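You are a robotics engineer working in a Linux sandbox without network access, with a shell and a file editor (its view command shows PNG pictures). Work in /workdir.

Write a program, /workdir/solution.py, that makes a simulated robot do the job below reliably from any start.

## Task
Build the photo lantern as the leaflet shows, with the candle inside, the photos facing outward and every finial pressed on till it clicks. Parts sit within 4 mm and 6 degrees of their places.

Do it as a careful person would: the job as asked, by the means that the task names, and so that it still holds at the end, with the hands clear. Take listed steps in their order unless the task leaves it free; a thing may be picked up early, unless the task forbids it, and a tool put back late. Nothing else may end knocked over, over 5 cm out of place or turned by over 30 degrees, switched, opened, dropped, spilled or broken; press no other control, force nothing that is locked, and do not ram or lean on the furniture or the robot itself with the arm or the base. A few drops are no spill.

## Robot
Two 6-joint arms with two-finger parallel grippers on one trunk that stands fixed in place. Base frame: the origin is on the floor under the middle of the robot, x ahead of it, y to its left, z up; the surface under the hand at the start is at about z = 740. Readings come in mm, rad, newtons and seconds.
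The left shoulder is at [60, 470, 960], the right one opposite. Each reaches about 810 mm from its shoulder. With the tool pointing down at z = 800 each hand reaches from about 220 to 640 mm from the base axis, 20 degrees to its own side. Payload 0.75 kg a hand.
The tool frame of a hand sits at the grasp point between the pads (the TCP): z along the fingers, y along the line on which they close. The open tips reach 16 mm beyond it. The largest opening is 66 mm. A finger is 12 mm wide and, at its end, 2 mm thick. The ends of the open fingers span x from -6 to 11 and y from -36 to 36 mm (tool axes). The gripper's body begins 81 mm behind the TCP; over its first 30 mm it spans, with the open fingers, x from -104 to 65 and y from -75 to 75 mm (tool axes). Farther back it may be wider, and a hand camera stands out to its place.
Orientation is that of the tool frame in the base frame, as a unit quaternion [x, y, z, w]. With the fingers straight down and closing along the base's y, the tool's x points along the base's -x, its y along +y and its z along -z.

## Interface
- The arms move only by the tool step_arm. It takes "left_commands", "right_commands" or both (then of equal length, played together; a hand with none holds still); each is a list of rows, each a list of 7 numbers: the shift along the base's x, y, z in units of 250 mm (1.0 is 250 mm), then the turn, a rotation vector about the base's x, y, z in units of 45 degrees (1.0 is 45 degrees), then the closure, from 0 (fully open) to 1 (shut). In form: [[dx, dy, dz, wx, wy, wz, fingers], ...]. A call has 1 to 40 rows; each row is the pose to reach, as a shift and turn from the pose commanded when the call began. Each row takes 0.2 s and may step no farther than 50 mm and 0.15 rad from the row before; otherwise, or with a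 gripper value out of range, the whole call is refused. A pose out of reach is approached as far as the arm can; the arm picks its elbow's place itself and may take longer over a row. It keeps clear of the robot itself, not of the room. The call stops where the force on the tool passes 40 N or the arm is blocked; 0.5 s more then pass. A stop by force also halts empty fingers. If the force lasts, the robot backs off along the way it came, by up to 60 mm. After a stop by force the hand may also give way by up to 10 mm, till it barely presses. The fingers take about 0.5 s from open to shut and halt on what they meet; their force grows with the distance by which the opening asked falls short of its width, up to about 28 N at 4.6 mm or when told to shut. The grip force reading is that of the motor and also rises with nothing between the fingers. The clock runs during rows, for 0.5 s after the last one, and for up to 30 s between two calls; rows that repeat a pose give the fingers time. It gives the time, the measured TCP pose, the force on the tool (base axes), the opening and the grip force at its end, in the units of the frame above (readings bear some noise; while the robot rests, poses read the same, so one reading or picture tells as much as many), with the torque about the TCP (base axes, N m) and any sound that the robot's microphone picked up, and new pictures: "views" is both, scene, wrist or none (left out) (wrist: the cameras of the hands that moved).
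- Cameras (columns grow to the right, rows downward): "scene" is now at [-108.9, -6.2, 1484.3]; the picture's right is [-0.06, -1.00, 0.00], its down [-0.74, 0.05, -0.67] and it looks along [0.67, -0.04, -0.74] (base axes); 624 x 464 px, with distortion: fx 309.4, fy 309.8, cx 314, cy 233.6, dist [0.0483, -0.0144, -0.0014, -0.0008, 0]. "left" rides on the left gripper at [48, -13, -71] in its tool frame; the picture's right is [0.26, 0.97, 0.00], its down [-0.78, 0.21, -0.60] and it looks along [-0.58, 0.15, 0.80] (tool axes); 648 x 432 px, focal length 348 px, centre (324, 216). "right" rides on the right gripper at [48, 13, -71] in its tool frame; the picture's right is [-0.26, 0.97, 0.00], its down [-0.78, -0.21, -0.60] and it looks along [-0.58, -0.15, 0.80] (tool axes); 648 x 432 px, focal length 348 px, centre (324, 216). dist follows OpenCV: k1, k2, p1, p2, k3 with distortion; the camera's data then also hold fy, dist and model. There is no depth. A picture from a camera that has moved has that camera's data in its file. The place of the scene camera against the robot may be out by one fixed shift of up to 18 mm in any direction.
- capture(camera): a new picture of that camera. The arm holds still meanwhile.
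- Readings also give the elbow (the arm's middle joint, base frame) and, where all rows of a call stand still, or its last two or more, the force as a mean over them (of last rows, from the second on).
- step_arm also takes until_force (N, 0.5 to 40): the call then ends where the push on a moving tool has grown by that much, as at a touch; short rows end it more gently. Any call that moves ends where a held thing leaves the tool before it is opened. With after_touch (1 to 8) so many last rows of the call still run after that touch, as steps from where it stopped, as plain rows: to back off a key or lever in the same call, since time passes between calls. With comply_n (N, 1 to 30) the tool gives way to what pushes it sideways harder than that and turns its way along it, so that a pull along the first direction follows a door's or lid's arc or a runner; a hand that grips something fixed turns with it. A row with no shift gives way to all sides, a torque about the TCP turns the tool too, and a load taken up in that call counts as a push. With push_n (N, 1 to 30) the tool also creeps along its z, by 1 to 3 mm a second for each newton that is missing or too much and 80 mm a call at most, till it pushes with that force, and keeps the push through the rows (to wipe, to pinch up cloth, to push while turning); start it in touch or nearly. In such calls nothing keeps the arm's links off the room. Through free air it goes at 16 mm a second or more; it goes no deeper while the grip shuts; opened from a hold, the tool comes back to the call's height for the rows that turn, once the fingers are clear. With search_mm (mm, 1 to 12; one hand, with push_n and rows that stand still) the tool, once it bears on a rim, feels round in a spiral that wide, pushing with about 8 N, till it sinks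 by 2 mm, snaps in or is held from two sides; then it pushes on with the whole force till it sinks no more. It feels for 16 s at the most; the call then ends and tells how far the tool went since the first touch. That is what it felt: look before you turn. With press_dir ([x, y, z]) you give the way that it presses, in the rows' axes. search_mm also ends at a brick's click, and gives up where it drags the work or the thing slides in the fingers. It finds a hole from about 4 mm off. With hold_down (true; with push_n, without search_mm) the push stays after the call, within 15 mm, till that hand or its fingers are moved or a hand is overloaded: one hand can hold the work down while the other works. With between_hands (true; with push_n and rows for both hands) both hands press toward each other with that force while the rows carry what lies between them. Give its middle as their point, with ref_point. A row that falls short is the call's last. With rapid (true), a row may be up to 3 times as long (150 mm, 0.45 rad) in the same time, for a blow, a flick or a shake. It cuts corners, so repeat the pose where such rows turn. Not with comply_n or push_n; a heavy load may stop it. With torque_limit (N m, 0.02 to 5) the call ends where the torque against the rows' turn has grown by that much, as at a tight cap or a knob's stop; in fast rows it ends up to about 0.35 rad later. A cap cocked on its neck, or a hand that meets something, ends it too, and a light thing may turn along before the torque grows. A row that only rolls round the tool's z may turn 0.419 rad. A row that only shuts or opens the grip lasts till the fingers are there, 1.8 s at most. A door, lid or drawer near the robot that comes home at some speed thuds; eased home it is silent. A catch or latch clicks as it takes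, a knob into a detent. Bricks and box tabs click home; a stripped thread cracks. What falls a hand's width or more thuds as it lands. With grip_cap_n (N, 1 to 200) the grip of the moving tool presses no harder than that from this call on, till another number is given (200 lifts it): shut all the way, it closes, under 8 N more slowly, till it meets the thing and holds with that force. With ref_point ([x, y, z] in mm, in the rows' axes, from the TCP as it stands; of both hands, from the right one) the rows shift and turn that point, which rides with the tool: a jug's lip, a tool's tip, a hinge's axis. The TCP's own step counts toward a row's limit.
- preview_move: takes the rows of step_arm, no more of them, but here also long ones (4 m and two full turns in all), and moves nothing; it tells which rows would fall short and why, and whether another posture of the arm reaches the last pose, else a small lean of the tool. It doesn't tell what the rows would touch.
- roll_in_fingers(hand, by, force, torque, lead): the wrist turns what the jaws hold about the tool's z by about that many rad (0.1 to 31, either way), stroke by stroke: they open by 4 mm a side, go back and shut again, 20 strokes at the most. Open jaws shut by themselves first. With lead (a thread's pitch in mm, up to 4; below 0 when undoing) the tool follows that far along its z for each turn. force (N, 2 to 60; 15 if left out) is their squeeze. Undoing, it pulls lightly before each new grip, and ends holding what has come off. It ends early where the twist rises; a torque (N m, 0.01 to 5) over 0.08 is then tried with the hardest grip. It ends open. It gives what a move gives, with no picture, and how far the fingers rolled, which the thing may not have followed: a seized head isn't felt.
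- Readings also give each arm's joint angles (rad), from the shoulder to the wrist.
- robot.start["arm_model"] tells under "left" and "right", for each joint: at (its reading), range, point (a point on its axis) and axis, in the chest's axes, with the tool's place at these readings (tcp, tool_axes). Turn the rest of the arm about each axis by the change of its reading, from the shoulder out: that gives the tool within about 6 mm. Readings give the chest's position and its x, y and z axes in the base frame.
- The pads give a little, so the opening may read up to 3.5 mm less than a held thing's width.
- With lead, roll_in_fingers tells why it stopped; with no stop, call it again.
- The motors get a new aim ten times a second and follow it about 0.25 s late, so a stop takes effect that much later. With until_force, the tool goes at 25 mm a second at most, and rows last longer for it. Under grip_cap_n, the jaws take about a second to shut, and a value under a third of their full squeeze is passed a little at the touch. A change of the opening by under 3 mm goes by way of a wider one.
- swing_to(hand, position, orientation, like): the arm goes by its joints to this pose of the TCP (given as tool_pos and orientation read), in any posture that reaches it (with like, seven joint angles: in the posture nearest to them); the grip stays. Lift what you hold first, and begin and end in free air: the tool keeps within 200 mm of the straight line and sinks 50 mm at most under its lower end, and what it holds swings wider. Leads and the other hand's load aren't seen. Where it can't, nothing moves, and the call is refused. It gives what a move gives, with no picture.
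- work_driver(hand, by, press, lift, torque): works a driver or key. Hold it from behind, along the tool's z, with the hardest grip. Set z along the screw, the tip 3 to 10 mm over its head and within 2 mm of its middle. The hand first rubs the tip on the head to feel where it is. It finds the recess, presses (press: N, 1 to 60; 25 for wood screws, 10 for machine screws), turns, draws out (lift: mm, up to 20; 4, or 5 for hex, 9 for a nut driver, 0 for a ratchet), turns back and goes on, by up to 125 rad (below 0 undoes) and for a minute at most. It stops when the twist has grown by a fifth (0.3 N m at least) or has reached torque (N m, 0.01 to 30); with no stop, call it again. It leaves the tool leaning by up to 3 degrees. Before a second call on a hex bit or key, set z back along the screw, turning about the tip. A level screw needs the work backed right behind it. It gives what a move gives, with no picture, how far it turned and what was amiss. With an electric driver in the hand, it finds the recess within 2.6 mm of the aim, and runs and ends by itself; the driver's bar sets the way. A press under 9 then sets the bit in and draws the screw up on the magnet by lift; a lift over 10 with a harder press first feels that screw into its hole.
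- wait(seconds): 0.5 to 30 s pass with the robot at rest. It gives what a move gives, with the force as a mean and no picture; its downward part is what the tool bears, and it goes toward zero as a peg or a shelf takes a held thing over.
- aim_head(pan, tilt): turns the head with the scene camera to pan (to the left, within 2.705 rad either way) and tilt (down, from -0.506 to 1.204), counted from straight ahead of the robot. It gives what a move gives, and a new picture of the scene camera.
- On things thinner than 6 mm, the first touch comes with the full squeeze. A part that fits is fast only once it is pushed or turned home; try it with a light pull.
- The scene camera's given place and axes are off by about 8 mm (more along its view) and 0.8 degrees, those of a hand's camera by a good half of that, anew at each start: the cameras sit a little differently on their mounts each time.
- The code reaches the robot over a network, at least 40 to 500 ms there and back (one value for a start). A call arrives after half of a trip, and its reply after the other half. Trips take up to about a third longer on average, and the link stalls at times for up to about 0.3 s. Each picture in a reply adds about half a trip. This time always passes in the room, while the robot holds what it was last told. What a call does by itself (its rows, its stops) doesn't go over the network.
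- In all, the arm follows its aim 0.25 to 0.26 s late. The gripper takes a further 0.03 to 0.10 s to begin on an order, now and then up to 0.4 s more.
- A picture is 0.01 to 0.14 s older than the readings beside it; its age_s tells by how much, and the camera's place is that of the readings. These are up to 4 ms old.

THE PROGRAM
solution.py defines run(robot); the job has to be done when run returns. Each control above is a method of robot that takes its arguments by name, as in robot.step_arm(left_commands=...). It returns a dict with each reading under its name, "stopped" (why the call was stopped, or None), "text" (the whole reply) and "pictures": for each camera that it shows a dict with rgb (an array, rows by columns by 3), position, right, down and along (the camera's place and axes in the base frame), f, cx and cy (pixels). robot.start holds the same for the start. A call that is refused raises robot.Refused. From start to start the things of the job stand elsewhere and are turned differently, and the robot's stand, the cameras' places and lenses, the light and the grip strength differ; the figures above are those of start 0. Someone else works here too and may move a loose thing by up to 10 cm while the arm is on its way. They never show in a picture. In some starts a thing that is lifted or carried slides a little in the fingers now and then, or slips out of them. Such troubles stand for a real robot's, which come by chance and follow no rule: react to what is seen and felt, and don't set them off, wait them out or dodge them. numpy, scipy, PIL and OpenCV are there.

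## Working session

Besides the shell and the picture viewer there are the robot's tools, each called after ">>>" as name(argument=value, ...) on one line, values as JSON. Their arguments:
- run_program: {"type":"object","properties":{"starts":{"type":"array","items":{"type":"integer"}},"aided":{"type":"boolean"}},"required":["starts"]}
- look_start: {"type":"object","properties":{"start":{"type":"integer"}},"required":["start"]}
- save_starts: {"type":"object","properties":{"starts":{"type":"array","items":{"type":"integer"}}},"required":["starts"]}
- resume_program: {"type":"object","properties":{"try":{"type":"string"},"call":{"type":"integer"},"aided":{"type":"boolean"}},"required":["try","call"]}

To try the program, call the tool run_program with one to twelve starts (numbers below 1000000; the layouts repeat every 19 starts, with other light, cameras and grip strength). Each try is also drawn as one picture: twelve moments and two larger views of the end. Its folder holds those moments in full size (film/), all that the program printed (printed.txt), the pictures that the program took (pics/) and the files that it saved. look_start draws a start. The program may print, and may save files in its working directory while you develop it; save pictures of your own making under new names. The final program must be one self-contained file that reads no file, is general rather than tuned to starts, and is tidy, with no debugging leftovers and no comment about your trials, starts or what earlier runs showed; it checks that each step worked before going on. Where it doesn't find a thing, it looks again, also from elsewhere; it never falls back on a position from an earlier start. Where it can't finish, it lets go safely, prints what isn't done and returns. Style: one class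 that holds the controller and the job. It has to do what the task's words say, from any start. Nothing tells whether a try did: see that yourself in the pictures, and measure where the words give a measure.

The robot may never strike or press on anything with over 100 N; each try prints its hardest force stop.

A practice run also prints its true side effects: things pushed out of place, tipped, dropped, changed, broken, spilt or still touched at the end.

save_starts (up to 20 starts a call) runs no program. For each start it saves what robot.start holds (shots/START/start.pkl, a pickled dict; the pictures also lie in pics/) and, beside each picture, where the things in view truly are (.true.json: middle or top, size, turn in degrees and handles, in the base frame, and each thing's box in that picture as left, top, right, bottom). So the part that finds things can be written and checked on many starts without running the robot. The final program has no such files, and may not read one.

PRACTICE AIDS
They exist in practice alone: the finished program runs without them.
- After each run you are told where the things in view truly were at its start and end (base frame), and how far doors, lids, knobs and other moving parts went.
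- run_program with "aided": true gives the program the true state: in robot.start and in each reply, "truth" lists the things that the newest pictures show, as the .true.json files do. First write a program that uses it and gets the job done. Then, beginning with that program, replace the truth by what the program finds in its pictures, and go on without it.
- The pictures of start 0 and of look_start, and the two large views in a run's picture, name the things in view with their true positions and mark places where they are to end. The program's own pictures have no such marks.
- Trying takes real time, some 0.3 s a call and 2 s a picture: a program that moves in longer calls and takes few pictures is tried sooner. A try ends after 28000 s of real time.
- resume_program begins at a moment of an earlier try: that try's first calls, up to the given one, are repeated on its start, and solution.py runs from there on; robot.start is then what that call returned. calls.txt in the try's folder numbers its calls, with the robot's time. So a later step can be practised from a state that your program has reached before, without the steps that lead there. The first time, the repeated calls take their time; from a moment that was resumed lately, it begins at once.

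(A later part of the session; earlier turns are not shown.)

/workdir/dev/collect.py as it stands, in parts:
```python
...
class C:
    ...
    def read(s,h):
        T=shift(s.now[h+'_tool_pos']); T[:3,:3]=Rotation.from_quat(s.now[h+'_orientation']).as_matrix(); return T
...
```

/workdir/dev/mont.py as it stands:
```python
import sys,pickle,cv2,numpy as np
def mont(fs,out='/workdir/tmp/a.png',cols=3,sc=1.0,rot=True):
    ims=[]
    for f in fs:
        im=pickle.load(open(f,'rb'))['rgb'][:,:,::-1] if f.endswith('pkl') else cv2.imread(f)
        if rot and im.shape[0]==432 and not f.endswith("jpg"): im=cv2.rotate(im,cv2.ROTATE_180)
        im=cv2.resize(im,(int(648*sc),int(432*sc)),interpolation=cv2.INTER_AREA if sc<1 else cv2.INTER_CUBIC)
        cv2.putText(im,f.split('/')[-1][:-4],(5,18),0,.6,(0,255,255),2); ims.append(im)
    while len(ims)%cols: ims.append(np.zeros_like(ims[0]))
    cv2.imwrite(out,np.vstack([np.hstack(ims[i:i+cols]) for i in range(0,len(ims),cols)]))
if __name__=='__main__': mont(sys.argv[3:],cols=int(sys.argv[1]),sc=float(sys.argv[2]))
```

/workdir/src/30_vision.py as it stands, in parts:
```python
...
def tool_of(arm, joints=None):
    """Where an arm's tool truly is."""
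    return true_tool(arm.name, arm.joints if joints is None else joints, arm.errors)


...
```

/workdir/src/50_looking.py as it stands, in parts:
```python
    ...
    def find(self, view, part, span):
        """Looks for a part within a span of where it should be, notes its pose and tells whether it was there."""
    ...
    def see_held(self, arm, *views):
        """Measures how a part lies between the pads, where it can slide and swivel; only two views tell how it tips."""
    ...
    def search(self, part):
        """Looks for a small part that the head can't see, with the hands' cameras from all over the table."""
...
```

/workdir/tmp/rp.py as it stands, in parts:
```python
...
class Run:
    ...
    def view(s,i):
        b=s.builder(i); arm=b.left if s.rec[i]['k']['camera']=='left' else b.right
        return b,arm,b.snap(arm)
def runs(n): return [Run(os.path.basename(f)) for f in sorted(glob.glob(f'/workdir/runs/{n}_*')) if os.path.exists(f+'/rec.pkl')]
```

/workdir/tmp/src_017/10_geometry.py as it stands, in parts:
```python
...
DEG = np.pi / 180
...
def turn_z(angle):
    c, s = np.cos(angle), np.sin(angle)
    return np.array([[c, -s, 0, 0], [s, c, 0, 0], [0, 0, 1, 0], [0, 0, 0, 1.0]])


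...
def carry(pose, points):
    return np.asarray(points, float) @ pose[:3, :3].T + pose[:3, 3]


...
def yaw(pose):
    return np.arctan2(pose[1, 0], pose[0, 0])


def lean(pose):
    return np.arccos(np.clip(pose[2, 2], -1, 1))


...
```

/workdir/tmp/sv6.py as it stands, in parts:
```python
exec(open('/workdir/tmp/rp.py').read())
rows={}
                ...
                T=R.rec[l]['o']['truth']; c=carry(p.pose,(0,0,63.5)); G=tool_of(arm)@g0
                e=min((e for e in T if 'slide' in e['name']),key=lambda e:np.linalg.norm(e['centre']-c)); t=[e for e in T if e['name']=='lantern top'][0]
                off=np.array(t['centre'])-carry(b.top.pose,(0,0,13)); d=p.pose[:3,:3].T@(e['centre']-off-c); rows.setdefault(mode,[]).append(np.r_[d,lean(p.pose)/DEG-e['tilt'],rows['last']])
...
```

```bash
cd /workdir; cp -r src tmp/src_018; cat tmp/sh.py; grep -n "TROUBLE" runs/018_start{69,70,81,71}/trace.txt | cut -c1-220; python3 tmp/sh.py 018_start69 715 765 'glide|travel|set_fingers' | cut -c1-200 | head -70
```

```text
import sys,re
# sh.py RUN_startNN first_call last_call [regex to drop]
run,a,b=sys.argv[1],int(sys.argv[2]),int(sys.argv[3]); drop=sys.argv[4] if len(sys.argv)>4 else 'fit pale|align|set_fingers|plan |take_hold|find . base 6 -> True'
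for l in open(f'/workdir/runs/{run}/trace.txt'):
    m=re.match(r'\[(\d+)/',l)
    if m and a<=int(m[1])<=b and not re.search(drop,l):
        l=re.sub(r'(land|descend) (left|right) \[[^]]*\] (\[[^]]*\] [\d.]+|[\d.]+)',r'\1',l); l=re.sub(r' F \[.*','',l); l=re.sub(r'(\d\.\d)\d{3,}',r'\1',l); l=re.sub(r' +',' ',l)
        print(l.rstrip()[:170])
runs/018_start69/trace.txt:1250:[713/139] TROUBLE RuntimeError('the top is not where it was') ['set_finial', 'sink_in', 'bring']
runs/018_start69/trace.txt:1294:[722/143] TROUBLE RuntimeError('the top is not where it was') ['set_finial', 'sink_in', 'bring']
runs/018_start69/trace.txt:1338:[731/147] TROUBLE RuntimeError('the top is not where it was') ['set_finial', 'sink_in', 'bring']
runs/018_start69/trace.txt:1381:[740/151] TROUBLE RuntimeError('the top is not where it was') ['set_finial', 'sink_in', 'bring']
runs/018_start69/trace.txt:1424:[749/155] TROUBLE RuntimeError('the top is not where it was') ['set_finial', 'sink_in', 'bring']
runs/018_start69/trace.txt:1467:[758/159] TROUBLE RuntimeError('the top is not where it was') ['set_finial', 'sink_in', 'bring']
runs/018_start70/trace.txt:313:[183/47] TROUBLE RuntimeError('the pillar 4 is not in its hole') ['set_pillar', 'seat', 'make_sure']
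runs/018_start70/trace.txt:360:[192/51] TROUBLE RuntimeError('the base is not where it was') ['set_pillar', 'sink_in', 'bring']
runs/018_start70/trace.txt:406:[201/55] TROUBLE RuntimeError('the base is not where it was') ['set_pillar', 'sink_in', 'bring']
runs/018_start70/trace.txt:452:[210/59] TROUBLE RuntimeError('the base is not where it was') ['set_pillar', 'sink_in', 'bring']
runs/018_start70/trace.txt:498:[219/63] TROUBLE RuntimeError('the base is not where it was') ['set_pillar', 'sink_in', 'bring']
runs/018_start70/trace.txt:544:[228/67] TROUBLE RuntimeError('the base is not where it was') ['set_pillar', 'sink_in', 'bring']
runs/018_start81/trace.txt:163:[106/28] TROUBLE RuntimeError('the fingers missed the pillar 3') ['set_pillar', 'fetch', 'pick', 'take_hold']
runs/018_start81/trace.txt:183:[115/31] TROUBLE RuntimeError('the pillar 3 is not where it was') ['set_pillar', 'fetch', 'pick', 'take_hold']
runs/018_start81/trace.txt:208:[129/34] TROUBLE RuntimeError('the fingers missed the pillar 2') ['set_pillar', 'fetch', 'pick', 'take_hold']
runs/018_start81/trace.txt:253:[154/39] TROUBLE RuntimeError('the pillar 2 slipped out of the fingers') ['set_pillar', 'sink_in', '_feel', 'feel_for', 'descend', 'command', 'lose']
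runs/018_start81/trace.txt:280:[166/44] TROUBLE RuntimeError('the pillar 2 is not seen in its place') ['recover', 'inspect']
runs/018_start81/trace.txt:300:[175/47] TROUBLE RuntimeError('the pillar 3 is not where it was') ['set_pillar', 'fetch', 'pick', 'take_hold']
runs/018_start71/trace.txt:181:[115/30] TROUBLE RuntimeError('the pillar 3 is not where it was') ['set_pillar', 'fetch', 'pick', 'take_hold']
[716/140] survey -> [('base', 'pale', [368.0, 3.0]), ('top', 'pale', [368.0, 3.0]), ('candle', 'white', [368.0, 3.0]), ('leaflet', 'white', [746.0, 36.0]), ('pillar rack'
[716/140] STEP set_finial clock 1578.5 real 1529
[716/140] set_finial
[718/141] fit gold share 0.90 n 46 [ 0.1 -0. -0.1 0. -0.1 -0. ] at [446.3 71. 899.8]
[718/141] see_held left finial 4 1 True change [ 0.1 0. -0.1 0.1 -0. -0. ] reach 11
[718/141] fit pale share 0.94 n 16 [ 0.2 0.1 -0.6 0. 0. -0.1] at [368.2 3.4 863.9]
[718/141] fit pale share 0.94 n 16 [ 0.2 0.1 -0.6 0. 0. -0.1] at [368.2 3.4 863.9]
[718/141] fit pale share 0.94 n 16 [ 0.2 0.1 -0.6 0. 0. -0. ] at [368.2 3.3 863.9]
[718/141] find . top 6 -> False
[718/141] fit pale share 0.94 n 16 [ 0.2 0.1 -0.6 0. 0. -0.1] at [368.2 3.4 863.9]
[718/141] fit pale share 0.94 n 16 [ 0.2 0.1 -0.6 0. 0. -0.1] at [368.2 3.4 863.9]
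[718/141] fit pale share 0.94 n 16 [ 0.2 0.1 -0.6 0. 0. -0.1] at [368.2 3.4 863.9]
[718/141] fit pale share 0.94 n 16 [ 0.2 0.1 -0.6 0. 0. -0.1] at [368.2 3.3 863.9]
[718/141] find . top 30 -> False
[720/142] fit gold share 0.78 n 40 [-0. 0.1 0.1 -0.3 -0.8 -0. ] at [397.1 51.6 898. ]
[720/142] fit gold share 0.80 n 40 [-0.7 0.5 1.5 0.5 0.5 -0.1] at [396.6 51.8 899.2]
[720/142] see_held left finial 4 1 True change [-0.6 -0.1 1.4 -0. -2.3 -0.1] reach 11
[720/142] fit pale share 0.93 n 14 [-0.3 0. -0.1 -0. 0. 0. ] at [367.7 3.3 864.4]
[720/142] fit pale share 0.93 n 14 [-0.3 0. -0.1 -0. 0. 0. ] at [367.7 3.3 864.4]
[720/142] fit pale share 0.94 n 15 [-0.3 0. -0.1 -0. 0. 0. ] at [367.7 3.3 864.4]
[720/142] find . top 6 -> False
[720/142] fit pale share 0.93 n 14 [-0.4 0. -0. -0. 0. 0. ] at [367.6 3.3 864.5]
[720/142] fit pale share 0.93 n 14 [-0.4 0. -0. -0. 0. 0. ] at [367.6 3.3 864.5]
[720/142] fit pale share 0.93 n 14 [-0.4 0. -0. -0. 0. 0. ] at [367.6 3.3 864.5]
[720/142] fit pale share 0.94 n 15 [-0.4 0. -0. 0. 0. 0. ] at [367.6 3.3 864.5]
[720/142] find . top 30 -> False
[722/143] fit gold share 0.88 n 44 [ 0.2 -0.2 -0.6 0.7 0.6 0. ] at [420.9 95.8 899.9]
[722/143] see_held left finial 4 1 True change [ 0.2 0. -0.6 0.1 1. 0. ] reach 11
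[722/143] fit pale share 1.00 n 9 [ 0.1 0.3 -0. -0. 0. 0. ] at [368.1 3.5 864.5]
[722/143] fit pale share 1.00 n 9 [ 0.1 0.3 -0. -0. 0. 0. ] at [368.1 3.5 864.5]
[722/143] fit pale share 1.00 n 9 [ 0.1 0.3 -0. -0. 0. 0. ] at [368.1 3.5 864.5]
[722/143] find . top 6 -> False
[722/143] fit pale share 1.00 n 9 [ 0.1 0.3 -0. -0. 0. 0. ] at [368.1 3.5 864.5]
[722/143] fit pale share 1.00 n 9 [ 0.1 0.3 -0. -0. 0. 0. ] at [368.1 3.5 864.5]
[722/143] fit pale share 1.00 n 9 [ 0.1 0.3 -0. -0. 0. 0. ] at [368.1 3.5 864.5]
[722/143] fit pale share 1.00 n 9 [ 0.1 0.3 -0. -0. 0. 0. ] at [368.1 3.5 864.5]
[722/143] find . top 30 -> False
[722/143] TROUBLE RuntimeError('the top is not where it was') ['set_finial', 'sink_in', 'bring']
[722/143] STEP recover clock 1589.0 real 1540
[722/143] recover
[725/144] survey -> [('base', 'pale', [368.0, 3.0]), ('top', 'pale', [368.0, 3.0]), ('candle', 'white', [368.0, 3.0]), ('leaflet', 'white', [746.0, 36.0]), ('pillar rack'
[725/144] STEP set_finial clock 1595.2 real 1546
[725/144] set_finial
[727/145] fit gold share 0.92 n 47 [ 0.1 -0. -0.3 0.5 0.3 0. ] at [444.9 71.2 899.3]
[727/145] see_held left finial 4 1 True change [ 0.1 0.1 -0.3 0.2 0.6 0. ] reach 11
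[727/145] fit pale share 1.00 n 16 [ 0.3 0.1 -0.5 0. 0. -0.1] at [368.3 3.4 864. ]
[727/145] fit pale share 1.00 n 16 [ 0.3 0.1 -0.5 0. 0. -0.1] at [368.3 3.4 864. ]
[727/145] fit pale share 1.00 n 16 [ 0.3 0.1 -0.5 0. 0. -0.1] at [368.3 3.4 864. ]
[727/145] find . top 6 -> False
[727/145] fit pale share 1.00 n 16 [ 0.3 0.1 -0.5 0. 0. -0.1] at [368.3 3.4 864. ]
[727/145] fit pale share 1.00 n 16 [ 0.3 0.1 -0.5 0. 0. -0.1] at [368.3 3.4 864. ]
[727/145] fit pale share 1.00 n 16 [ 0.3 0.1 -0.5 0. 0. -0.1] at [368.3 3.4 864. ]
[727/145] fit pale share 1.00 n 16 [ 0.3 0.1 -0.5 0. 0. -0.1] at [368.3 3.4 864. ]
[727/145] find . top 30 -> False
[729/146] fit gold share 0.76 n 39 [ 0. -0. -0.1 -0. -0.4 -0. ] at [397.1 51.5 898. ]
[729/146] fit gold share 0.78 n 40 [-0.1 0.1 0.1 0.7 0.4 0. ] at [397. 51.5 898.2]
[729/146] see_held left finial 4 1 True change [-0. -0. 0. 0.3 -0.7 0. ] reach 11
[729/146] fit pale share 1.00 n 15 [-0.4 -0.1 -0.1 -0. 0. 0. ] at [367.6 3.2 864.4]
[729/146] fit pale share 1.00 n 15 [-0.4 -0.1 -0.1 -0. 0. 0. ] at [367.6 3.2 864.4]
[729/146] fit pale share 1.00 n 16 [-0.4 -0. -0.1 0. 0. 0. ] at [367.6 3.2 864.4]
[729/146] find . top 6 -> False
[729/146] fit pale share 1.00 n 15 [-0.5 -0. -0. 0. 0. -0. ] at [367.5 3.2 864.5]
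[729/146] fit pale share 1.00 n 15 [-0.5 -0. -0. 0. 0. -0. ] at [367.5 3.2 864.5]
[729/146] fit pale share 1.00 n 15 [-0.5 -0. -0. 0. 0. -0. ] at [367.5 3.2 864.5]
[729/146] fit pale share 1.00 n 16 [-0.6 -0. -0. 0. -0. -0. ] at [367.4 3.2 864.5]
[729/146] find . top 30 -> False
[731/147] fit gold share 0.90 n 45 [-0.1 0.1 0.3 0.1 0.3 0.1] at [421.1 96.4 899.9]
[731/147] see_held left finial 4 1 True change [-0.1 0. 0.3 -0.1 0.3 0.1] reach 11
[731/147] fit pale share 1.00 n 9 [ 0.1 0.2 -0. -0. 0. -0. ] at [368.1 3.5 864.5]
[731/147] fit pale share 1.00 n 9 [ 0.1 0.2 -0. -0. 0. -0. ] at [368.1 3.5 864.5]
```

```bash
cd /workdir && python3 dev/mont.py 2 0.9 runs/018_start69/v137.jpg runs/018_start69/v141.jpg runs/018_start69/v142.jpg runs/018_start69/v143.jpg; python3 tmp/sh.py 018_start69 695 713 'fit|glide|set_fingers' | cut -c1-200 | tail -30; sed -n '/^def find_plate/,/^def calibrate/p' src/30_vision.py
```

```text
[695/136] land -> [ 0.2 -0.3 1.3] miss [ 0.2 -0.3 -1.2]
[696/136] descend -> [ 0.6 -0.3 -3.1] q3 1.02
[697/136] descend -> [ 1.8 0.1 -3.2] q3 1.01
[697/136] stir left [439.4 45.4 888. ] 1.5
[699/136] land -> [-0.2 0.1 4.5] miss [-0. -0.1 2. ]
[700/136] descend -> [ 0.9 -0.3 -4. ] q3 1.04
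[701/136] descend -> [ 2.5 -0.1 -3.8] q3 1.03
[701/136] stir left [439.2 45.6 888. ] 1.5
[703/136] land -> [-0.1 -0.6 1.6] miss [-0.3 -1. -0.9]
[704/136] descend -> [ 0.4 -0.5 -3.3] q3 1.06
[705/136] descend -> [ 1.9 0.2 -3.7] q3 1.06
[705/136] stir left [439.1 45.7 888.1] 1.5
[706/136] feel_for left [ 5.9 -0. 16.1] [436.9 47.7 878.5] . . 5 4.25 3 -> False
[708/136] travel left [449.4 68.7 915.8] -> [-2.3 -1.4 2.6 -0.1 -0.1 0.1]
[709/137] see_held left finial 4 1 True change [ 0.3 0. -0.2 -0.1 -0.4 0. ] reach 11
[709/137] find . top 6 -> False
[709/137] find . top 30 -> False
[710/137] travel left [399.4 49.2 915.8] -> [ 1.4 2.5 0.4 0. 0.1 -0. ]
[711/138] see_held left finial 4 1 True change [-0.1 0. 0.1 -0.1 -0.2 -0. ] reach 11
[711/138] find . top 6 -> False
[711/138] find . top 30 -> False
[712/138] travel left [422.7 92.9 915.8] -> [ 1.1 0.2 0.3 0.2 -0.1 0.2]
[713/139] see_held left finial 4 1 True change [ 0.1 0. -0.1 0.2 0.4 -0. ] reach 11
[713/139] find . top 6 -> False
[713/139] find . top 30 -> False
[713/139] TROUBLE RuntimeError('the top is not where it was') ['set_finial', 'sink_in', 'bring']
[713/139] STEP recover clock 1572.3 real 1523
[713/139] recover
def find_plate(view, model, guess, doubt, hidden=None):
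    """Fits a plate whose place is known to within a covariance: from the guess, or from where its looks match best."""
    sigma = np.sqrt(np.diag(doubt))
    found = fit(view, model, guess, doubt, hidden, None, (6, 4, 2, 1.5, 1.5))
    turns = np.linspace(-1, 1, 7) * min(3 * sigma[5], 27 * DEG)
    for lift in (None, 0.0, 15.0, -15.0, 30.0, -30.0)[:1 if sigma[0] <= 3 else 2 if sigma[2] <= 5 else 6]:
        if found.share > 0.8 and found.count > 12 * sigma[0]:
            break
        if lift is None:
            poses = poses_around(guess, min(4 * sigma[0], 14), 2, np.arange(-9, 10, 1.5) * DEG)
            start, reaches = best_match(view, alone(model), poses, hidden, 4)[0], (6, 4, 2, 1.5, 1.5)
        else:
            start = best_match(view, alone(brim(model)), poses_around(guess, 3 * sigma[0], 6, turns, [lift]), hidden, 7)[0]
            poses = poses_around(start, 6, 2, np.arange(-6, 7, 1.5) * DEG)
            start, reaches = best_match(view, alone(brim(model)), poses, hidden, 4)[0], (16, 12, 8, 5, 3, 2, 1.5, 1.5)
        found = max(found, fit(view, model, guess, doubt, hidden, start, reaches), key=lambda found: found.share * found.count)
    return found


def is_sure(found):
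    """Whether enough of a plate's edges agree with a fit to fix its place."""
    return found.share > 0.65 and found.count >= 20 and np.linalg.eigvalsh(found.doubt[:2, :2]).max() < 2.0


def is_thick(view, pose):
    """How little mat shows where the near side of a plate as thick as the base would be."""
    side = carry(pose, lathe([(PLATE_RADIUS, 7)], 6))
    side = np.concatenate([side * t + np.roll(side, 1, 0) * (1 - t) for t in (0.25, 0.5, 0.75)])
    near = np.argsort(np.linalg.norm(side - place(view.pose), axis=1))[:6]
    return 1 - np.nanmean(sample(likeness(view, "mat"), project(view, side[near])))


# ---------------------------------------------------------------- how the arms truly stand

# An arm's errors: six joint offsets, a shift of its foot, and a shift and a turn of its camera.
ERROR_SPREAD = np.r_[np.array([1.2, 0.5, 0.5, 3.0, 3.0, 3.0]) * DEG, 6, 6, 6, 4, 4, 4, np.full(3, 0.45 * DEG)]
MOUNTS = {hand: camera_mount(hand) for hand in SIDE}


def true_tool(hand, joints, errors):
    return shift(errors[6:9]) @ forward(hand, joints + errors[:6])


def true_mount(hand, errors):
    return nudged(MOUNTS[hand], errors[9:])


def calibrate(sightings, errors):
```

View /workdir/tmp/a.png

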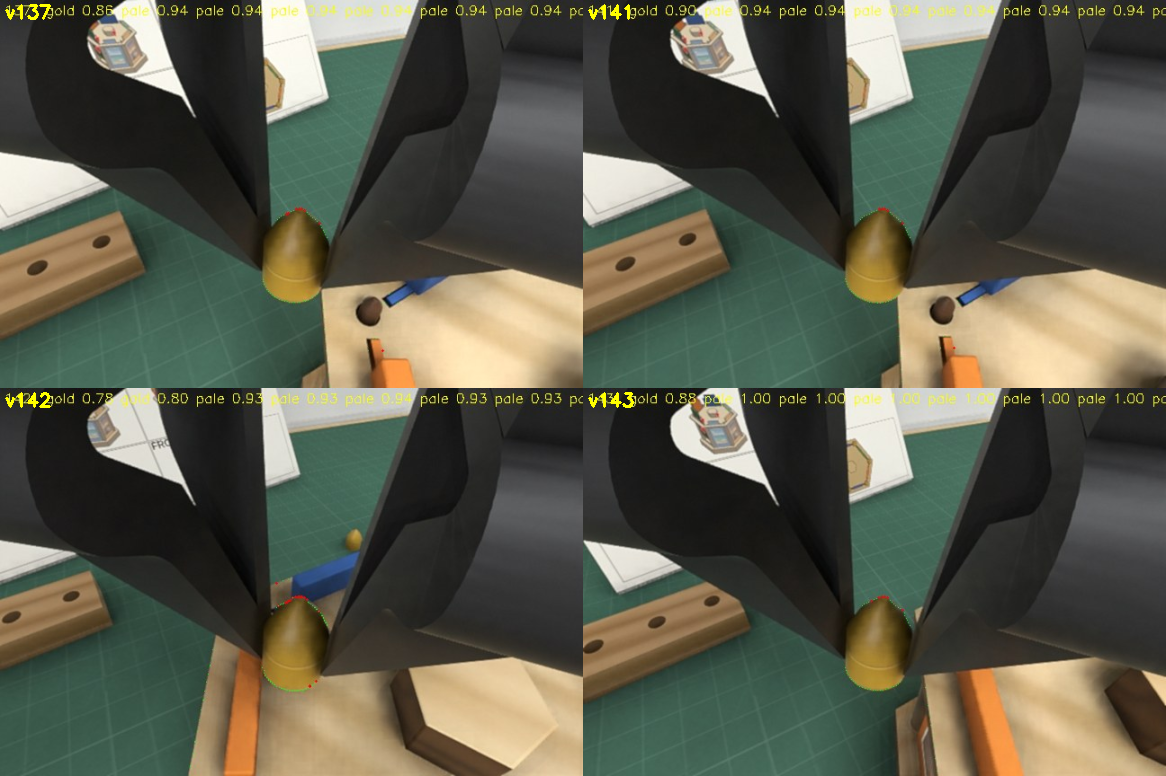

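```bash
cd /workdir && python3 tmp/sh.py 018_start69 668 696 'fit pale|glide|set_fingers' | cut -c1-200 | grep -v "plan .*None$" | tail -42; echo; python3 tmp/sh.py 018_start70 160 186 | cut -c1-170
```

```text
[673/130] find . top 12 -> True
[673/130] STEP set_finial clock 1478.8 real 1407
[673/130] set_finial
[674/130] travel left [ 300. 470. 1080.] -> [-0.8 1. 4. 0.1 -0.1 0.1]
[675/131] survey -> [('base', 'pale', [368.0, 3.0]), ('top', 'pale', [368.0, 3.0]), ('candle', 'white', [368.0, 3.0]), ('leaflet', 'white', [746.0, 36.0]), ('pillar rack'
[675/131] plan . finial 1 . [437.3 47.5 870.5] -> ('right', np.float64(5.61), 'tilt 42', array([-0. , 0.6, 2.1, 0.4, 1.2, -2.9]), array([ 0.8, 0.7, 1.3, 0.6, 0.6, -0.9]))
[675/131] plan . finial 2 . [437.3 47.5 870.5] -> ('right', np.float64(5.69), 'tilt 35', array([ 0.5, 0.8, 1.5, 0.3, 1.4, -2.7]), array([ 0.8, 0.8, 1. , 0.6, 1. , -1. ]))
[675/131] plan . finial 3 . [437.3 47.5 870.5] -> ('right', np.float64(5.67), 'tilt 35', array([ 0.4, 0.7, 1.8, 0.3, 1.3, -2.9]), array([ 0.8, 0.8, 1. , 0.6, 1. , -1. ]))
[675/131] plan . finial 4 . [437.3 47.5 870.5] -> ('left', np.float64(2.44), 'tilt 20', array([-0.6, 0.7, 1.6, -0.5, 0.8, 1.5]), array([-0.9, 0.6, 1.3, 0. , 0.9, -0.2]))
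[675/131] plan . finial 5 . [437.3 47.5 870.5] -> ('right', np.float64(4.96), 'tilt 28', array([0.5, 0.9, 1.2, 0. , 0.5, 0. ]), array([ 0.8, 0.9, 0.8, 0.4, 1.2, -0.9]))
[675/131] plan . finial 6 . [437.3 47.5 870.5] -> ('right', np.float64(5.64), 'tilt 42', array([ 0.4, 1.1, 0.9, -0.5, 1.6, 2.4]), array([ 0.8, 0.7, 1.3, 0.6, 0.6, -0.9]))
[675/131] plan . finial 4 . [437.3 47.5 870.5] . 35 -> ('left', np.float64(2.44), 'tilt 20', array([-0.6, 0.7, 1.6, -0.5, 0.8, 1.5]), array([-0.9, 0.6, 1.3, 0. , 0.9, -0.
[675/131] locate left finial 4
[677/131] travel left [413.6 176.5 838.2] -> [ 0.1 -0.6 0.3 0.1 -0.4 -0. ]
[678/132] fit gold share 0.98 n 44 [-0.3 -0.3 0. -0. 0. -0. ] at [432.2 153. 740. ]
[678/132] find . finial 4 36 -> True
[678/132] plan . finial 4 . [437.3 47.5 870.5] . 35 -> ('left', np.float64(1.94), 'tilt 20', array([-0.6, 0.7, 1.6, -0.5, 0.8, 1.5]), array([-0.9, 0.6, 1.3, 0. , 0.9, -0.
[678/132] pick finial 4 . 35
[678/132] take_hold finial 4 .
[680/132] travel left [432.6 154.4 801.2] -> [-0.2 1. 0.3 -0.2 0.1 -0.1]
[681/133] fit gold share 0.86 n 64 [-0. -0.1 0.1 -0. 0. -0. ] at [432.2 152.9 740.1]
[681/133] find . finial 4 10 -> True
[682/133] align left [432.5 154.3 761.3] 1.8 0.0 2 -> [ 0.5 -0.7 -0.1 -0.1 0. 0.2]
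[686/133] travel left [437.5 79.7 920.4] -> [ 1.2 -0.2 1.8 0.2 -0.2 -0.1]
[687/134] fit gold share 0.77 n 40 [ 0.5 -0.1 0.4 0.3 0.3 0.1] at [437.6 78.9 897.7]
[687/134] fit gold share 0.85 n 44 [-0.5 0.7 0.5 0.2 0.4 -0.1] at [436.9 79.5 899.7]
[687/134] see_held left finial 4 1 True change [-0.4 0.1 2.4 -0.1 -5.5 -0.1] reach 11
[687/134] find . top 6 -> False
[687/134] find . top 30 -> False
[688/134] travel left [421.4 62. 945.4] -> [ 0.1 0.3 0.5 0.1 -0.2 -0.2]
[689/135] fit gold share 0.77 n 40 [-0.1 0. 0. 0.1 0.1 -0. ] at [421.6 61.1 926.3]
[689/135] fit gold share 0.84 n 43 [-1.5 1.1 1.9 0.5 0.7 -0. ] at [420.8 61.6 928.1]
[689/135] see_held left finial 4 1 True change [-0.9 -0.2 2. -0.1 -5.2 0. ] reach 11
[689/135] find . top 6 -> True
[690/135] travel left [439.3 45.6 903.3] -> [-0. 0.3 -0.2 -0.1 0. -0.1]
[690/135] align left [439.3 45.6 903.3] 3.5 0.0 -> [-0. 0.3 -0.2 -0.1 0. -0.1]
[691/136] find . top 6 -> False
[692/136] land -> [ 1.5 -0.5 4.3] miss [ 1.5 -0.5 1.8]
[693/136] land -> [-1.8 0.7 2.6] miss [-1.8 0.7 0.1]
[694/136] land -> [-1.6 -0.1 2.2] miss [-1.6 -0.1 -0.3]
[695/136] land -> [ 0.2 -0.3 1.3] miss [ 0.2 -0.3 -1.2]
[696/136] descend -> [ 0.6 -0.3 -3.1] q3 1.02

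[160/43] fit brown share 0.94 n 84 [-0. 0.1 -0.5 -0.1 -0.2 -0. ] at [333.9 -26.6 744.5]
[160/43] note_seat pillar 3 [333.9 -26.6 744.5] . -> [-0. 0.1 -0.5 -0.1 -0.2 -0. ]
[160/43] inspect left pillar 3 -> True [-0. 0.1 -0.5 -0.1 -0.2 -0. ] -0.5
[160/43] STEP set_pillar clock 414.2 real 289
[160/43] set_pillar
[160/43] pick pillar 4 . 35
[162/43] travel left [627.9 261.6 902.8] -> [-0.5 -1.1 -2. 0.3 -0.1 -0.1]
[163/44] fit brown share 0.88 n 82 [-0.8 2.3 1.6 0.5 0.2 -0. ] at [626. 265.3 747.6]
[163/44] find . pillar 4 10 -> True
[164/44] glide left [627.4 263.1 832. ] 14 -> [ 1.4 1.9 1.3 -0.1 0.1 0.1]
[169/44] glide left [627.2 262.1 867.2] 10 [0. 0. 0.] -> [-0.5 0.7 -0.3 0.3 0.2 -0. ]
[171/44] travel left [377.3 156.7 868.2] -> [-0.3 0.5 -2. 0. 0.5 0.4]
[172/45] fit brown share 0.95 n 126 [ 1.3 -1. 2.1 -0.7 -1. 0. ] at [378. 156.8 787.1]
[172/45] see_held left pillar 4 1 True change [ 1.6 0.5 2. 0.4 -1.1 0. ] reach 4
[172/45] fit brown share 0.97 n 128 [-0. 0. 0. 0.1 0.1 0. ] at [378. 156.8 787.1]
[172/45] see_foot left . -> True
[173/45] glide left [404.7 120.6 853.3] 14 -> [-0.6 -0.2 -0.6 0.4 0.1 -0.4]
[175/46] land -> [-0.8 2.1 2.4] miss [-0.8 2.1 -0.1]
[176/46] land -> [1.2 1.4 4.3] miss [1.2 1.4 1.8]
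[177/46] land -> [0.3 0.2 1.8] miss [ 0.3 0.2 -0.7]
[178/46] descend -> [ 0.8 0.5 -4.5] q3 1.54
[179/46] descend -> [ 1.2 0.8 -8.4] q3 1.53
[179/46] feel_for left [14.5 0.5 81.3] [403.4 121.9 763.1] . . 5 5 1 -> True
[180/46] glide left [407.6 118.7 826.6] 3 [0. 0. 0.] -> [-1.2 1.5 -6.9 0.4 0.4 -0.1]
[180/46] stir left [407.6 118.7 826.6] 1.5
[181/46] push_home left [403.5 121.9 745.6] 0 -> False 3.2 0
[181/46] make_sure left
[182/47] fit brown share 0.79 n 69 [-0.9 1.7 0.3 1.1 0.6 -0.1] at [405.2 120.6 749.2]
[182/47] fit brown share 0.80 n 75 [ 0.3 -5.2 -0.2 -2. 0.3 0.1] at [392. 133.5 751.6]
[182/47] see_held left pillar 4 1 True change [-20.1 -2.8 2.3 -1.4 10.5 -0.1] reach 4
[183/47] glide left [408.7 116.8 861.5] 8 [0. 0. 0.] -> [ 2.2 -0.8 6. -0.5 -0.8 0.2]
[183/47] TROUBLE RuntimeError('the pillar 4 is not in its hole') ['set_pillar', 'seat', 'make_sure']
[183/47] STEP recover clock 470.6 real 331
[183/47] recover
[185/47] travel left [ 300. 470. 1080.] -> [-0. -0.9 3.9 -0.1 -0.6 -0.4]
[186/48] survey -> [('base', 'pale', [370.0, 47.0]), ('top', 'pale', [370.0, 462.0]), ('candle', 'white', [616.0, -8.0]), ('leaflet', 'white', [719.0, 86.0]), ('pillar ra
[186/48] STEP set_pillar clock 476.9 real 343
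[186/48] set_pillar
```

```bash
cd /workdir && grep -l "not in its hole" runs/01*/trace.txt; python3 tmp/sh.py 018_start81 92 135 'fit pale|align|take_hold|find . base 6 -> True|travel'| cut -c1-190 | grep -v "plan .*None$"; python3 tmp/sh.py 018_start71 108 118 'fit pale|align|take_hold|find . base 6 -> True|travel'| cut -c1-190 | grep -v "plan .*None$"
```

```text
runs/018_start70/trace.txt
[93/26] cal max res 4.3
[96/27] cal max res 4.3
[96/27] STEP set_pillar clock 261.4 real 181
[96/27] set_pillar
[96/27] plan . pillar 3 . [453.4 15.4 746. ] . 45 -> ('left', np.float64(2.08), 'tilt 10', array([-0.1, 0.7, 1.2, 0.1, 1.2, -1.5]), array([-0.9, 0.9, 0.9, -0.1, 1.2, -0. 
[96/27] pick pillar 3 . 35
[99/27] set_fingers left 27 -> 27.1
[101/28] fit brown share 0.52 n 57 [-0.7 -3. 0.4 -0.1 -0.2 0. ] at [591.1 468.2 746.4]
[101/28] find . pillar 3 10 -> True
[102/28] glide left [591.1 470. 830.8] 14 -> [ 0.1 -0.5 0.1 0.1 -0.1 -0. ]
[104/28] set_fingers left 0 -> 2.8
[105/28] set_fingers left 27 -> 26.6
[106/28] glide left [591.4 470.6 903. ] -> [ 0.4 -0.6 1.4 -0.1 -0.5 0. ]
[106/28] STEP recover clock 284.3 real 194
[106/28] recover
[109/29] survey -> [('base', 'pale', [415.0, 88.0]), ('top', 'pale', [440.0, 558.0]), ('candle', 'white', [691.0, 303.0]), ('leaflet', 'white', [765.0, 74.0]), ('pillar r
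[109/29] STEP set_pillar clock 290.6 real 201
[109/29] set_pillar
[109/29] plan . pillar 3 . [453.4 15.4 746. ] . 45 -> ('left', np.float64(2.58), 'tilt 10', array([-0.1, 0.7, 1.2, 0.1, 1.2, -1.5]), array([-0.9, 0.9, 0.9, -0.1, 1.2, -0.
[109/29] locate left pillar rack
[110/29] set_fingers left 66.0 -> 65.6
[112/30] fit rack share 0.84 n 136 [-0.6 -0.7 -0. 0. 0. -0.1] at [591.7 436.5 740. ]
[112/30] find . pillar rack 36 -> True
[112/30] plan . pillar 3 . [453.4 15.4 746. ] . 45 -> ('left', np.float64(2.08), 'tilt 10', array([-0.1, 0.7, 1.2, 0.1, 1.2, -1.5]), array([-0.9, 0.9, 0.9, -0.1, 1.2, -0.
[112/30] pick pillar 3 . 35
[113/30] set_fingers left 27 -> 26.9
[115/31] fit brown share 0.33 n 36 [-0.3 1.7 0.2 0.1 -0.4 -0. ] at [586.9 468.2 746.2]
[115/31] find . pillar 3 10 -> False
[115/31] STEP recover clock 303.6 real 209
[115/31] recover
[118/32] survey -> [('base', 'pale', [415.0, 88.0]), ('top', 'pale', [440.0, 558.0]), ('candle', 'white', [691.0, 303.0]), ('leaflet', 'white', [765.0, 74.0]), ('pillar r
[118/32] STEP set_pillar clock 310.2 real 215
[118/32] set_pillar
[118/32] plan . pillar 2 . [453.4 15.4 746. ] . 45 -> ('left', np.float64(2.55), 'tilt 10', array([ 0. , 0.7, 1.2, 0.1, 1.1, -1.4]), array([-0.9, 0.9, 0.9, -0.1, 1.2, -0.
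[118/32] locate left pillar rack
[119/32] set_fingers left 66.0 -> 65.9
[121/33] fit rack share 0.81 n 131 [0.3 0.1 0. 0. 0. 0. ] at [592. 436.6 740. ]
[121/33] find . pillar rack 36 -> True
[121/33] plan . pillar 2 . [453.4 15.4 746. ] . 45 -> ('left', np.float64(2.05), 'tilt 10', array([ 0. , 0.7, 1.2, 0.1, 1.1, -1.4]), array([-0.9, 0.9, 0.9, -0.1, 1.2, -0.
[121/33] pick pillar 2 . 35
[122/33] set_fingers left 27 -> 26.8
[124/34] fit brown share 0.51 n 57 [-0.6 -0.7 0.4 -0.5 -0.2 -0. ] at [589.7 511.9 746.4]
[124/34] find . pillar 2 10 -> True
[125/34] glide left [589.9 514.3 830.7] 14 -> [ 0.5 -0.2 0.8 -0.2 -0.3 -0.2]
[127/34] set_fingers left 0 -> 7.4
[128/34] set_fingers left 27 -> 27.3
[129/34] glide left [590.1 515.4 902.4] -> [-0.2 -1.1 1.1 -0.1 0.2 -0. ]
[129/34] STEP recover clock 331.6 real 232
[129/34] recover
[132/35] survey -> [('base', 'pale', [415.0, 88.0]), ('top', 'pale', [440.0, 558.0]), ('candle', 'white', [691.0, 303.0]), ('leaflet', 'white', [765.0, 74.0]), ('pillar r
[132/35] STEP set_pillar clock 337.9 real 238
[132/35] set_pillar
[132/35] plan . pillar 2 . [453.4 15.4 746. ] . 45 -> ('left', np.float64(2.55), 'tilt 10', array([ 0. , 0.7, 1.2, 0.1, 1.1, -1.4]), array([-0.9, 0.9, 0.9, -0.1, 1.2, -0.
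[132/35] locate left pillar rack
[133/35] set_fingers left 66.0 -> 66.0
[135/36] fit rack share 0.84 n 137 [-0.1 -0.2 0.2 0. 0. -0. ] at [591.9 436.4 740.2]
[135/36] find . pillar rack 36 -> True
[135/36] plan . pillar 2 . [453.4 15.4 746. ] . 45 -> ('left', np.float64(2.05), 'tilt 10', array([ 0. , 0.7, 1.2, 0.1, 1.1, -1.4]), array([-0.9, 0.9, 0.9, -0.1, 1.2, -0.
[135/36] pick pillar 2 . 35
[109/28] cal max res 1.3
[111/29] cal max res 1.3
[111/29] STEP set_pillar clock 327.7 real 216
[111/29] set_pillar
[111/29] plan . pillar 3 . [401.8 78.3 746. ] . 45 -> ('left', np.float64(0.7), 'tilt 10', array([-0.1, 0.7, 1.3, 0.1, 1.1, -1.5]), array([-0.8, 0.6, 1.4, -0. , 0.9, -0. 
[111/29] pick pillar 3 . 35
[113/29] set_fingers left 27 -> 26.9
[115/30] fit brown share 0.35 n 37 [-0.4 0.8 0.1 -0.1 0. 0. ] at [582.4 460.6 746.1]
[115/30] find . pillar 3 10 -> False
[115/30] STEP recover clock 341.9 real 223
[115/30] recover
[118/31] survey -> [('base', 'pale', [333.0, 123.0]), ('top', 'pale', [358.0, 438.0]), ('candle', 'white', [470.0, 580.0]), ('leaflet', 'white', [660.0, 215.0]), ('pillar
[118/31] STEP set_pillar clock 349.3 real 232
[118/31] set_pillar
[118/31] plan . pillar 3 . [401.8 78.3 746. ] . 45 -> ('left', np.float64(1.2), 'tilt 10', array([-0.1, 0.7, 1.3, 0.1, 1.1, -1.5]), array([-0.8, 0.6, 1.4, -0. , 0.9, -0. 
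[118/31] locate left pillar rack
```

```bash
cd /workdir && python3 dev/mont.py 3 0.75 runs/018_start81/v027.jpg runs/018_start81/v028.jpg runs/018_start81/v031.jpg runs/018_start81/v034.jpg runs/018_start71/v030.jpg runs/018_start70/v047.jpg
```

```text
(no output)
```

View /workdir/tmp/a.png

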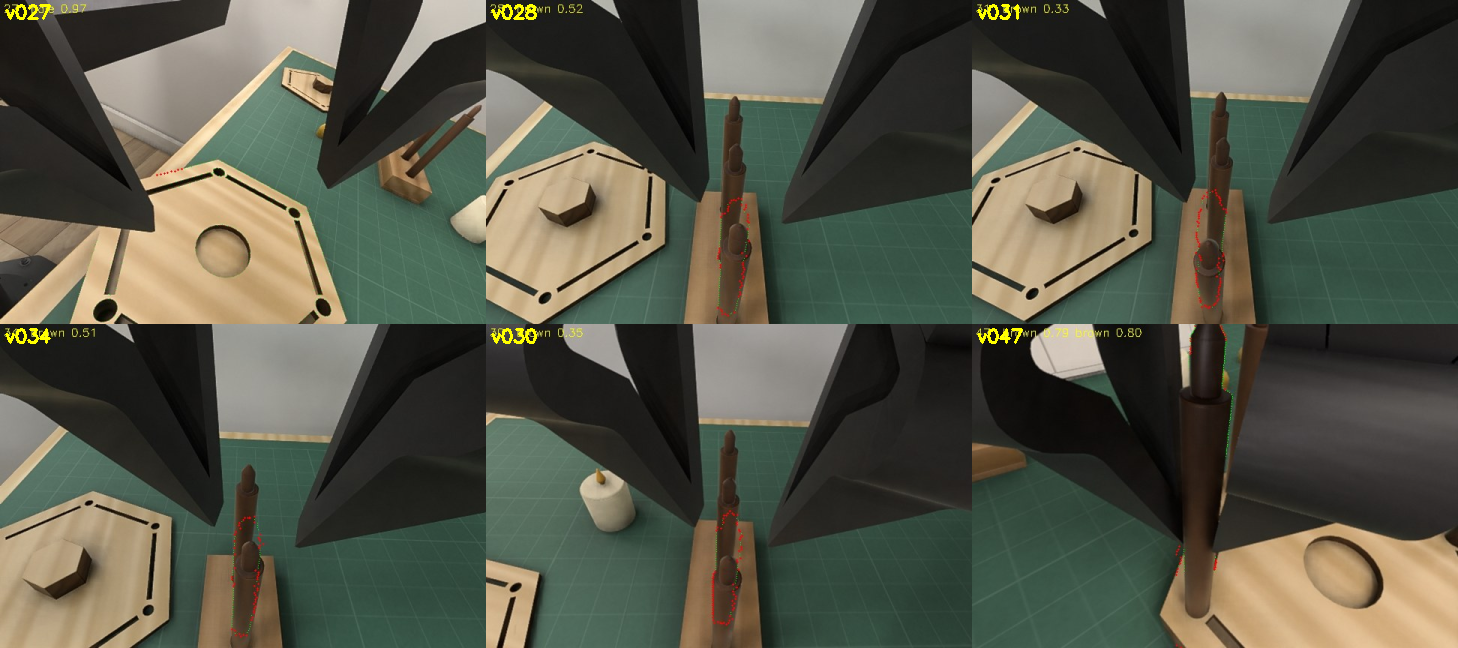

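```bash
cd /workdir && cat > tmp/st2.py <<'E'
import re,glob,numpy as np,collections
S=collections.defaultdict(list); H=collections.defaultdict(list)
for f in sorted(glob.glob('/workdir/runs/01[78]_*/trace.txt')):
    L=open(f).read().split('\n')
    for i,l in enumerate(L):
        m=re.search(r'find \. (pillar|slide|finial|candle)( \d)? (\d+) -> (\w+)',l)
        if m and m[3]=='10':
            s=float(re.search(r'share ([\d.]+)',L[i-1])[1]); S[m[1]].append((s,f[-12:-10],l.split()[0]))
        m=re.search(r'see_held (left|right) (pillar|slide|finial|candle|top)( \d)? 1 (\w+) change (\[.*?\])',l)
        if m and '018' in f:
            sh=[]; k=i-1
            while ' fit ' in L[k] and 'pale' not in L[k] or (m[2]=='top' and ' fit ' in L[k]): sh.insert(0,float(re.search(r'share ([\d.]+)',L[k])[1])); k-=1
            H[m[2]].append((sh,f[-12:-10],l.split()[0],m[5]))
for k,v in S.items():
    v.sort(); print(k,len(v),np.percentile([x[0] for x in v],[5,25,50]),v[:8])
for k,v in H.items():
    print(k,len(v),np.percentile([x[0][0] for x in v],[5,25,50]))
    for x in v:
        if len(x[0])>1 and x[0][1]>x[0][0] and k!='slide': print('   ',*x)
E
python3 tmp/st2.py | cut -c1-260
```

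```text
finial 116 [0.77   0.8275 0.86  ] [(0.73, '66', '[816/159]'), (0.74, '68', '[855/173]'), (0.75, '66', '[778/153]'), (0.76, '73', '[791/154]'), (0.76, '75', '[803/159]'), (0.77, '68', '[683/136]'), (0.77, '72', '[793/159]'), (0.77, '72', '[817/164]')]
pillar 142 [0.82 0.89 0.91] [(0.27, '81', '[175/47]'), (0.33, '81', '[115/31]'), (0.35, '71', '[115/30]'), (0.5, '81', '[138/37]'), (0.51, '81', '[124/34]'), (0.52, '81', '[101/28]'), (0.82, '61', '[179/46]'), (0.82, '69', '[170/44]')]
candle 33 [0.682 0.97  0.99 ] [(0.19, '55', '[274/65]'), (0.64, '69', '[248/60]'), (0.71, '73', '[259/62]'), (0.91, '69', '[264/61]'), (0.93, '66', '[273/63]'), (0.94, '54', '[249/62]'), (0.95, '55', '[283/68]'), (0.96, '65', '[285/64]')]
slide 164 [0.66 0.74 0.8 ] [(0.4, '60', '[364/81]'), (0.55, '55', '[488/102]'), (0.57, '64', '[335/75]'), (0.57, '68', '[396/84]'), (0.64, '63', '[385/82]'), (0.64, '69', '[558/112]'), (0.64, '72', '[544/114]'), (0.65, '63', '[474/98]')]
pillar 156 [0.815 0.9   0.93 ]
    [0.68, 0.94] 68 [253/59] [-5.8 -0.   0.5 -0.1  1.2  0. ]
    [0.79, 0.8] 70 [182/47] [-20.1  -2.8   2.3  -1.4  10.5  -0.1]
    [0.21, 0.46] 70 [188/49] [0. 0. 0. 0. 0. 0.]
    [0.29, 0.95] 70 [190/50] [-13.4   2.    3.1   0.8  17.1   0.3]
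    [0.42, 0.65] 81 [145/38] [ 1.9 -0.7 -1.3 -0.4 -6.3  0. ]
candle 10 [0.8235 0.8575 0.895 ]
top 10 [0.4135 0.91   0.955 ]
    [0.04, 0.96] 74 [304/69] [ 0.2  0.1 -6.6 -0.   0.2  0.2]
slide 64 [0.6015 0.74   0.83  ]
finial 85 [0.67 0.75 0.82]
    [0.71, 0.72] 65 [686/131] [ 1.4 -0.3 -3.7 -0.   6.8  0. ]
    [0.79, 0.86] 65 [787/151] [ 0.3  0.2  1.7 -0.  -4.5 -0. ]
    [0.62, 0.71] 66 [687/134] [ 2.1  0.1  0.5  0.  -1.  -0. ]
    [0.57, 0.62] 66 [739/144] [ 1.2  0.1  0.7 -0.2 -1.   0. ]
    [0.69, 0.7] 66 [760/149] [  0.1   0.3   3.    0.  -10.5   0. ]
    [0.72, 0.79] 67 [740/145] [-0.4  0.1  0.8  0.2 -0.7 -0. ]
    [0.74, 0.77] 67 [763/150] [  3.6  -0.4   1.8   0.1 -13.1   0. ]
    [0.7, 0.8] 68 [738/148] [ 1.3 -0.  -0.2  0.   5.8 -0. ]
    [0.67, 0.7] 68 [767/153] [ 0.9 -0.1 -1.6 -0.   6.5 -0. ]
    [0.77, 0.85] 69 [687/134] [-0.4  0.1  2.4 -0.1 -5.5 -0.1]
    [0.77, 0.84] 69 [689/135] [-0.9 -0.2  2.  -0.1 -5.2  0. ]
    [0.78, 0.8] 69 [720/142] [-0.6 -0.1  1.4 -0.  -2.3 -0.1]
    [0.76, 0.78] 69 [729/146] [-0.  -0.   0.   0.3 -0.7  0. ]
    [0.5, 0.63] 71 [753/146] [ 4.6  0.1  0.2  0.1  4.6 -0. ]
    [0.72, 0.73] 73 [638/127] [-1.1  0.1  2.4  0.1 -1.6  0. ]
    [0.73, 0.79] 73 [689/136] [ 0.6 -0.3 -0.3  0.3  6.  -0.1]
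    [0.75, 0.85] 75 [783/154] [-1.7 -0.3  2.8  0.3 -9.7  0. ]
```

```bash
cd /workdir && cat > tmp/fv.py <<'E'
exec(open('/workdir/tmp/rp.py').read())
rows=[]
for R in runs('018')+runs('017'):
    for k,i in enumerate(R.caps):
        r=R.rec[i]
        if 'set_finial' in r['stack'] and 'bring' in r['stack']:
            b,arm,v=R.view(i); p=arm.held; g0=p.grasp.copy()
            _f=fit; res=[]
            def fit(*a,**k):
                r=_f(*a,**k); res.append(r); return r
            ok=b.see_held(arm,v); fit=_f
            okp=b.find(v,b.top,6)
            T=r['o']['truth']; c=carry(p.pose,(0,0,12.5))
            es=[e for e in T if 'finial' in e['name'] and np.linalg.norm(e['centre']-c)<30]; t=[e for e in T if e['name']=='lantern top']
            if not es or not t: continue
            e=min(es,key=lambda e:np.linalg.norm(e['centre']-c)); off=np.array(t[0]['centre'])-carry(b.top.pose,(0,0,13)); A=turn_z(yaw(tool_of(arm)))[:3,:3]
            o=[]
            for P,s in [(tool_of(arm)@g0,0)]+[(x.pose,x.share) for x in res]:
                d=A.T@(carry(P,(0,0,12.5))-(e['centre']-off)); o.append(np.r_[d,lean(P)/DEG,s])
            rows.append((R.name[-2:],i,e['tilt'],round((np.pi-lean(tool_of(arm)))/DEG),o,okp))
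pickle.dump(rows,open('/workdir/tmp/fv.pkl','wb'))
for n,i,t,tt,o,okp in rows:
    if len(o)>2 and o[2][4]>o[1][4] or t>2: print(n,i,'true',t,'tool',tt,*[x.round(1) if k==0 else x.round(2) for k,x in enumerate(o)])
for k in (0,1):
    a=np.array([o[k] for n,i,t,tt,o,okp in rows]); print(k,len(a),a.mean(0),a.std(0))
print(np.bincount([r[2] for r in rows]), np.mean([r[5] for r in rows]))
E
python3 tmp/fv.py | cut -c1-170
```

```text
66 686 true 1 tool 35 [-0.8  0.6 -0.   0.6  0. ] [-2.37  0.46  0.67  1.1   0.62] [-2.63  0.53  0.52  1.63  0.71]
68 737 true 1 tool 29 [ 0.5  0.4 -2.6  0.1  0. ] [-0.08  0.24 -1.47  0.18  0.7 ] [-2.12  0.44 -2.89  5.71  0.8 ]
69 686 true 1 tool 20 [ 1.6  0.2 -1.1  0.4  0. ] [ 1.08 -0.1  -0.65  0.59  0.77] [ 3.3  -0.    1.32  5.52  0.85]
69 688 true 1 tool 20 [2.7 0.1 1.7 5.5 0. ] [2.83 0.18 1.79 5.37 0.77] [ 4.88  0.26  3.47 10.62  0.84]
69 708 true 9 tool 9 [2.7 1.2 4.3 0.1 0. ] [2.51 1.15 4.05 0.36 0.86]
69 710 true 9 tool 9 [3.  0.5 4.1 0.5 0. ] [3.18 0.41 4.2  0.74 0.78] [3.76 0.52 4.99 2.05 0.78]
69 712 true 9 tool 9 [3.  0.7 4.2 0.8 0. ] [2.84 0.7  4.03 0.42 0.88]
69 717 true 10 tool 9 [3.2 0.4 3.4 0.2 0. ] [3.16 0.41 3.31 0.18 0.9 ]
69 719 true 10 tool 9 [3.  0.9 3.4 0.1 0. ] [3.26 0.99 3.5  0.88 0.78] [4.07 1.06 4.73 2.29 0.8 ]
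69 721 true 9 tool 9 [4.1 1.  5.  2.5 0. ] [3.64 0.98 4.45 1.58 0.88]
69 726 true 11 tool 8 [3.8 0.6 4.2 0.  0. ] [3.55 0.58 3.88 0.64 0.92]
69 728 true 11 tool 8 [3.  1.  3.7 0.4 0. ] [3.01 1.07 3.52 0.36 0.76] [3.17 1.12 3.72 0.5  0.78]
69 730 true 11 tool 8 [2.9 1.1 4.2 0.4 0. ] [2.92 1.06 4.5  0.41 0.9 ]
69 735 true 11 tool 8 [3.1 0.8 4.2 0.2 0. ] [2.89 0.81 3.74 0.32 0.9 ]
69 737 true 11 tool 8 [2.8 0.8 4.1 0.6 0. ] [2.9  0.72 4.12 0.43 0.82]
69 739 true 11 tool 8 [3.  0.9 4.4 0.2 0. ] [2.79 0.95 4.25 0.92 0.9 ]
69 744 true 10 tool 9 [2.4 0.5 3.6 0.4 0. ] [2.51 0.52 3.71 0.71 0.88]
69 746 true 10 tool 9 [2.3 0.4 4.  0.3 0. ] [2.42 0.29 4.19 0.62 0.88]
69 748 true 10 tool 9 [3.2 0.8 4.4 0.4 0. ] [3.05 0.87 4.25 0.21 0.9 ]
69 753 true 10 tool 9 [3.2 0.6 4.3 0.3 0. ] [3.36 0.65 4.39 0.49 0.88]
69 755 true 10 tool 8 [2.8 0.7 4.1 0.1 0. ] [2.97 0.66 4.27 0.35 0.82]
69 757 true 10 tool 8 [2.9 0.7 4.3 0.5 0. ] [2.77 0.76 4.16 0.56 0.9 ]
71 725 true 3 tool 20 [-1.3 -0.7 -1.7  0.3  0. ] [-0.82 -1.   -0.82  1.14  0.73] [-0.54 -0.97 -0.63  0.8   0.7 ]
73 637 true 1 tool 20 [ 0.4 -0.  -1.9  0.5  0. ] [ 0.63 -0.12 -0.61  1.52  0.72] [ 1.83 -0.18  0.54  1.29  0.73]
75 782 true 1 tool 20 [-0.3  0.3 -1.6  0.2  0. ] [ 0.12  0.27 -1.34  0.31  0.75] [3.5  0.69 1.06 9.79 0.85]
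61 705 true 0 tool 20 [ 0.   0.2 -0.2  0.2  0. ] [-1.21  0.33 -1.12  1.31  0.71] [-1.49  0.41 -1.39  1.02  0.73]
0 53 [1.05 0.41 0.74 0.62 0.  ] [1.72 0.47 2.54 1.49 0.  ]
1 53 [0.79 0.33 1.08 0.9  0.83] [1.87 0.48 2.19 1.45 0.07]
[10 20  4  1  0  0  0  0  0  4  8  6] 0.5471698113207547
```

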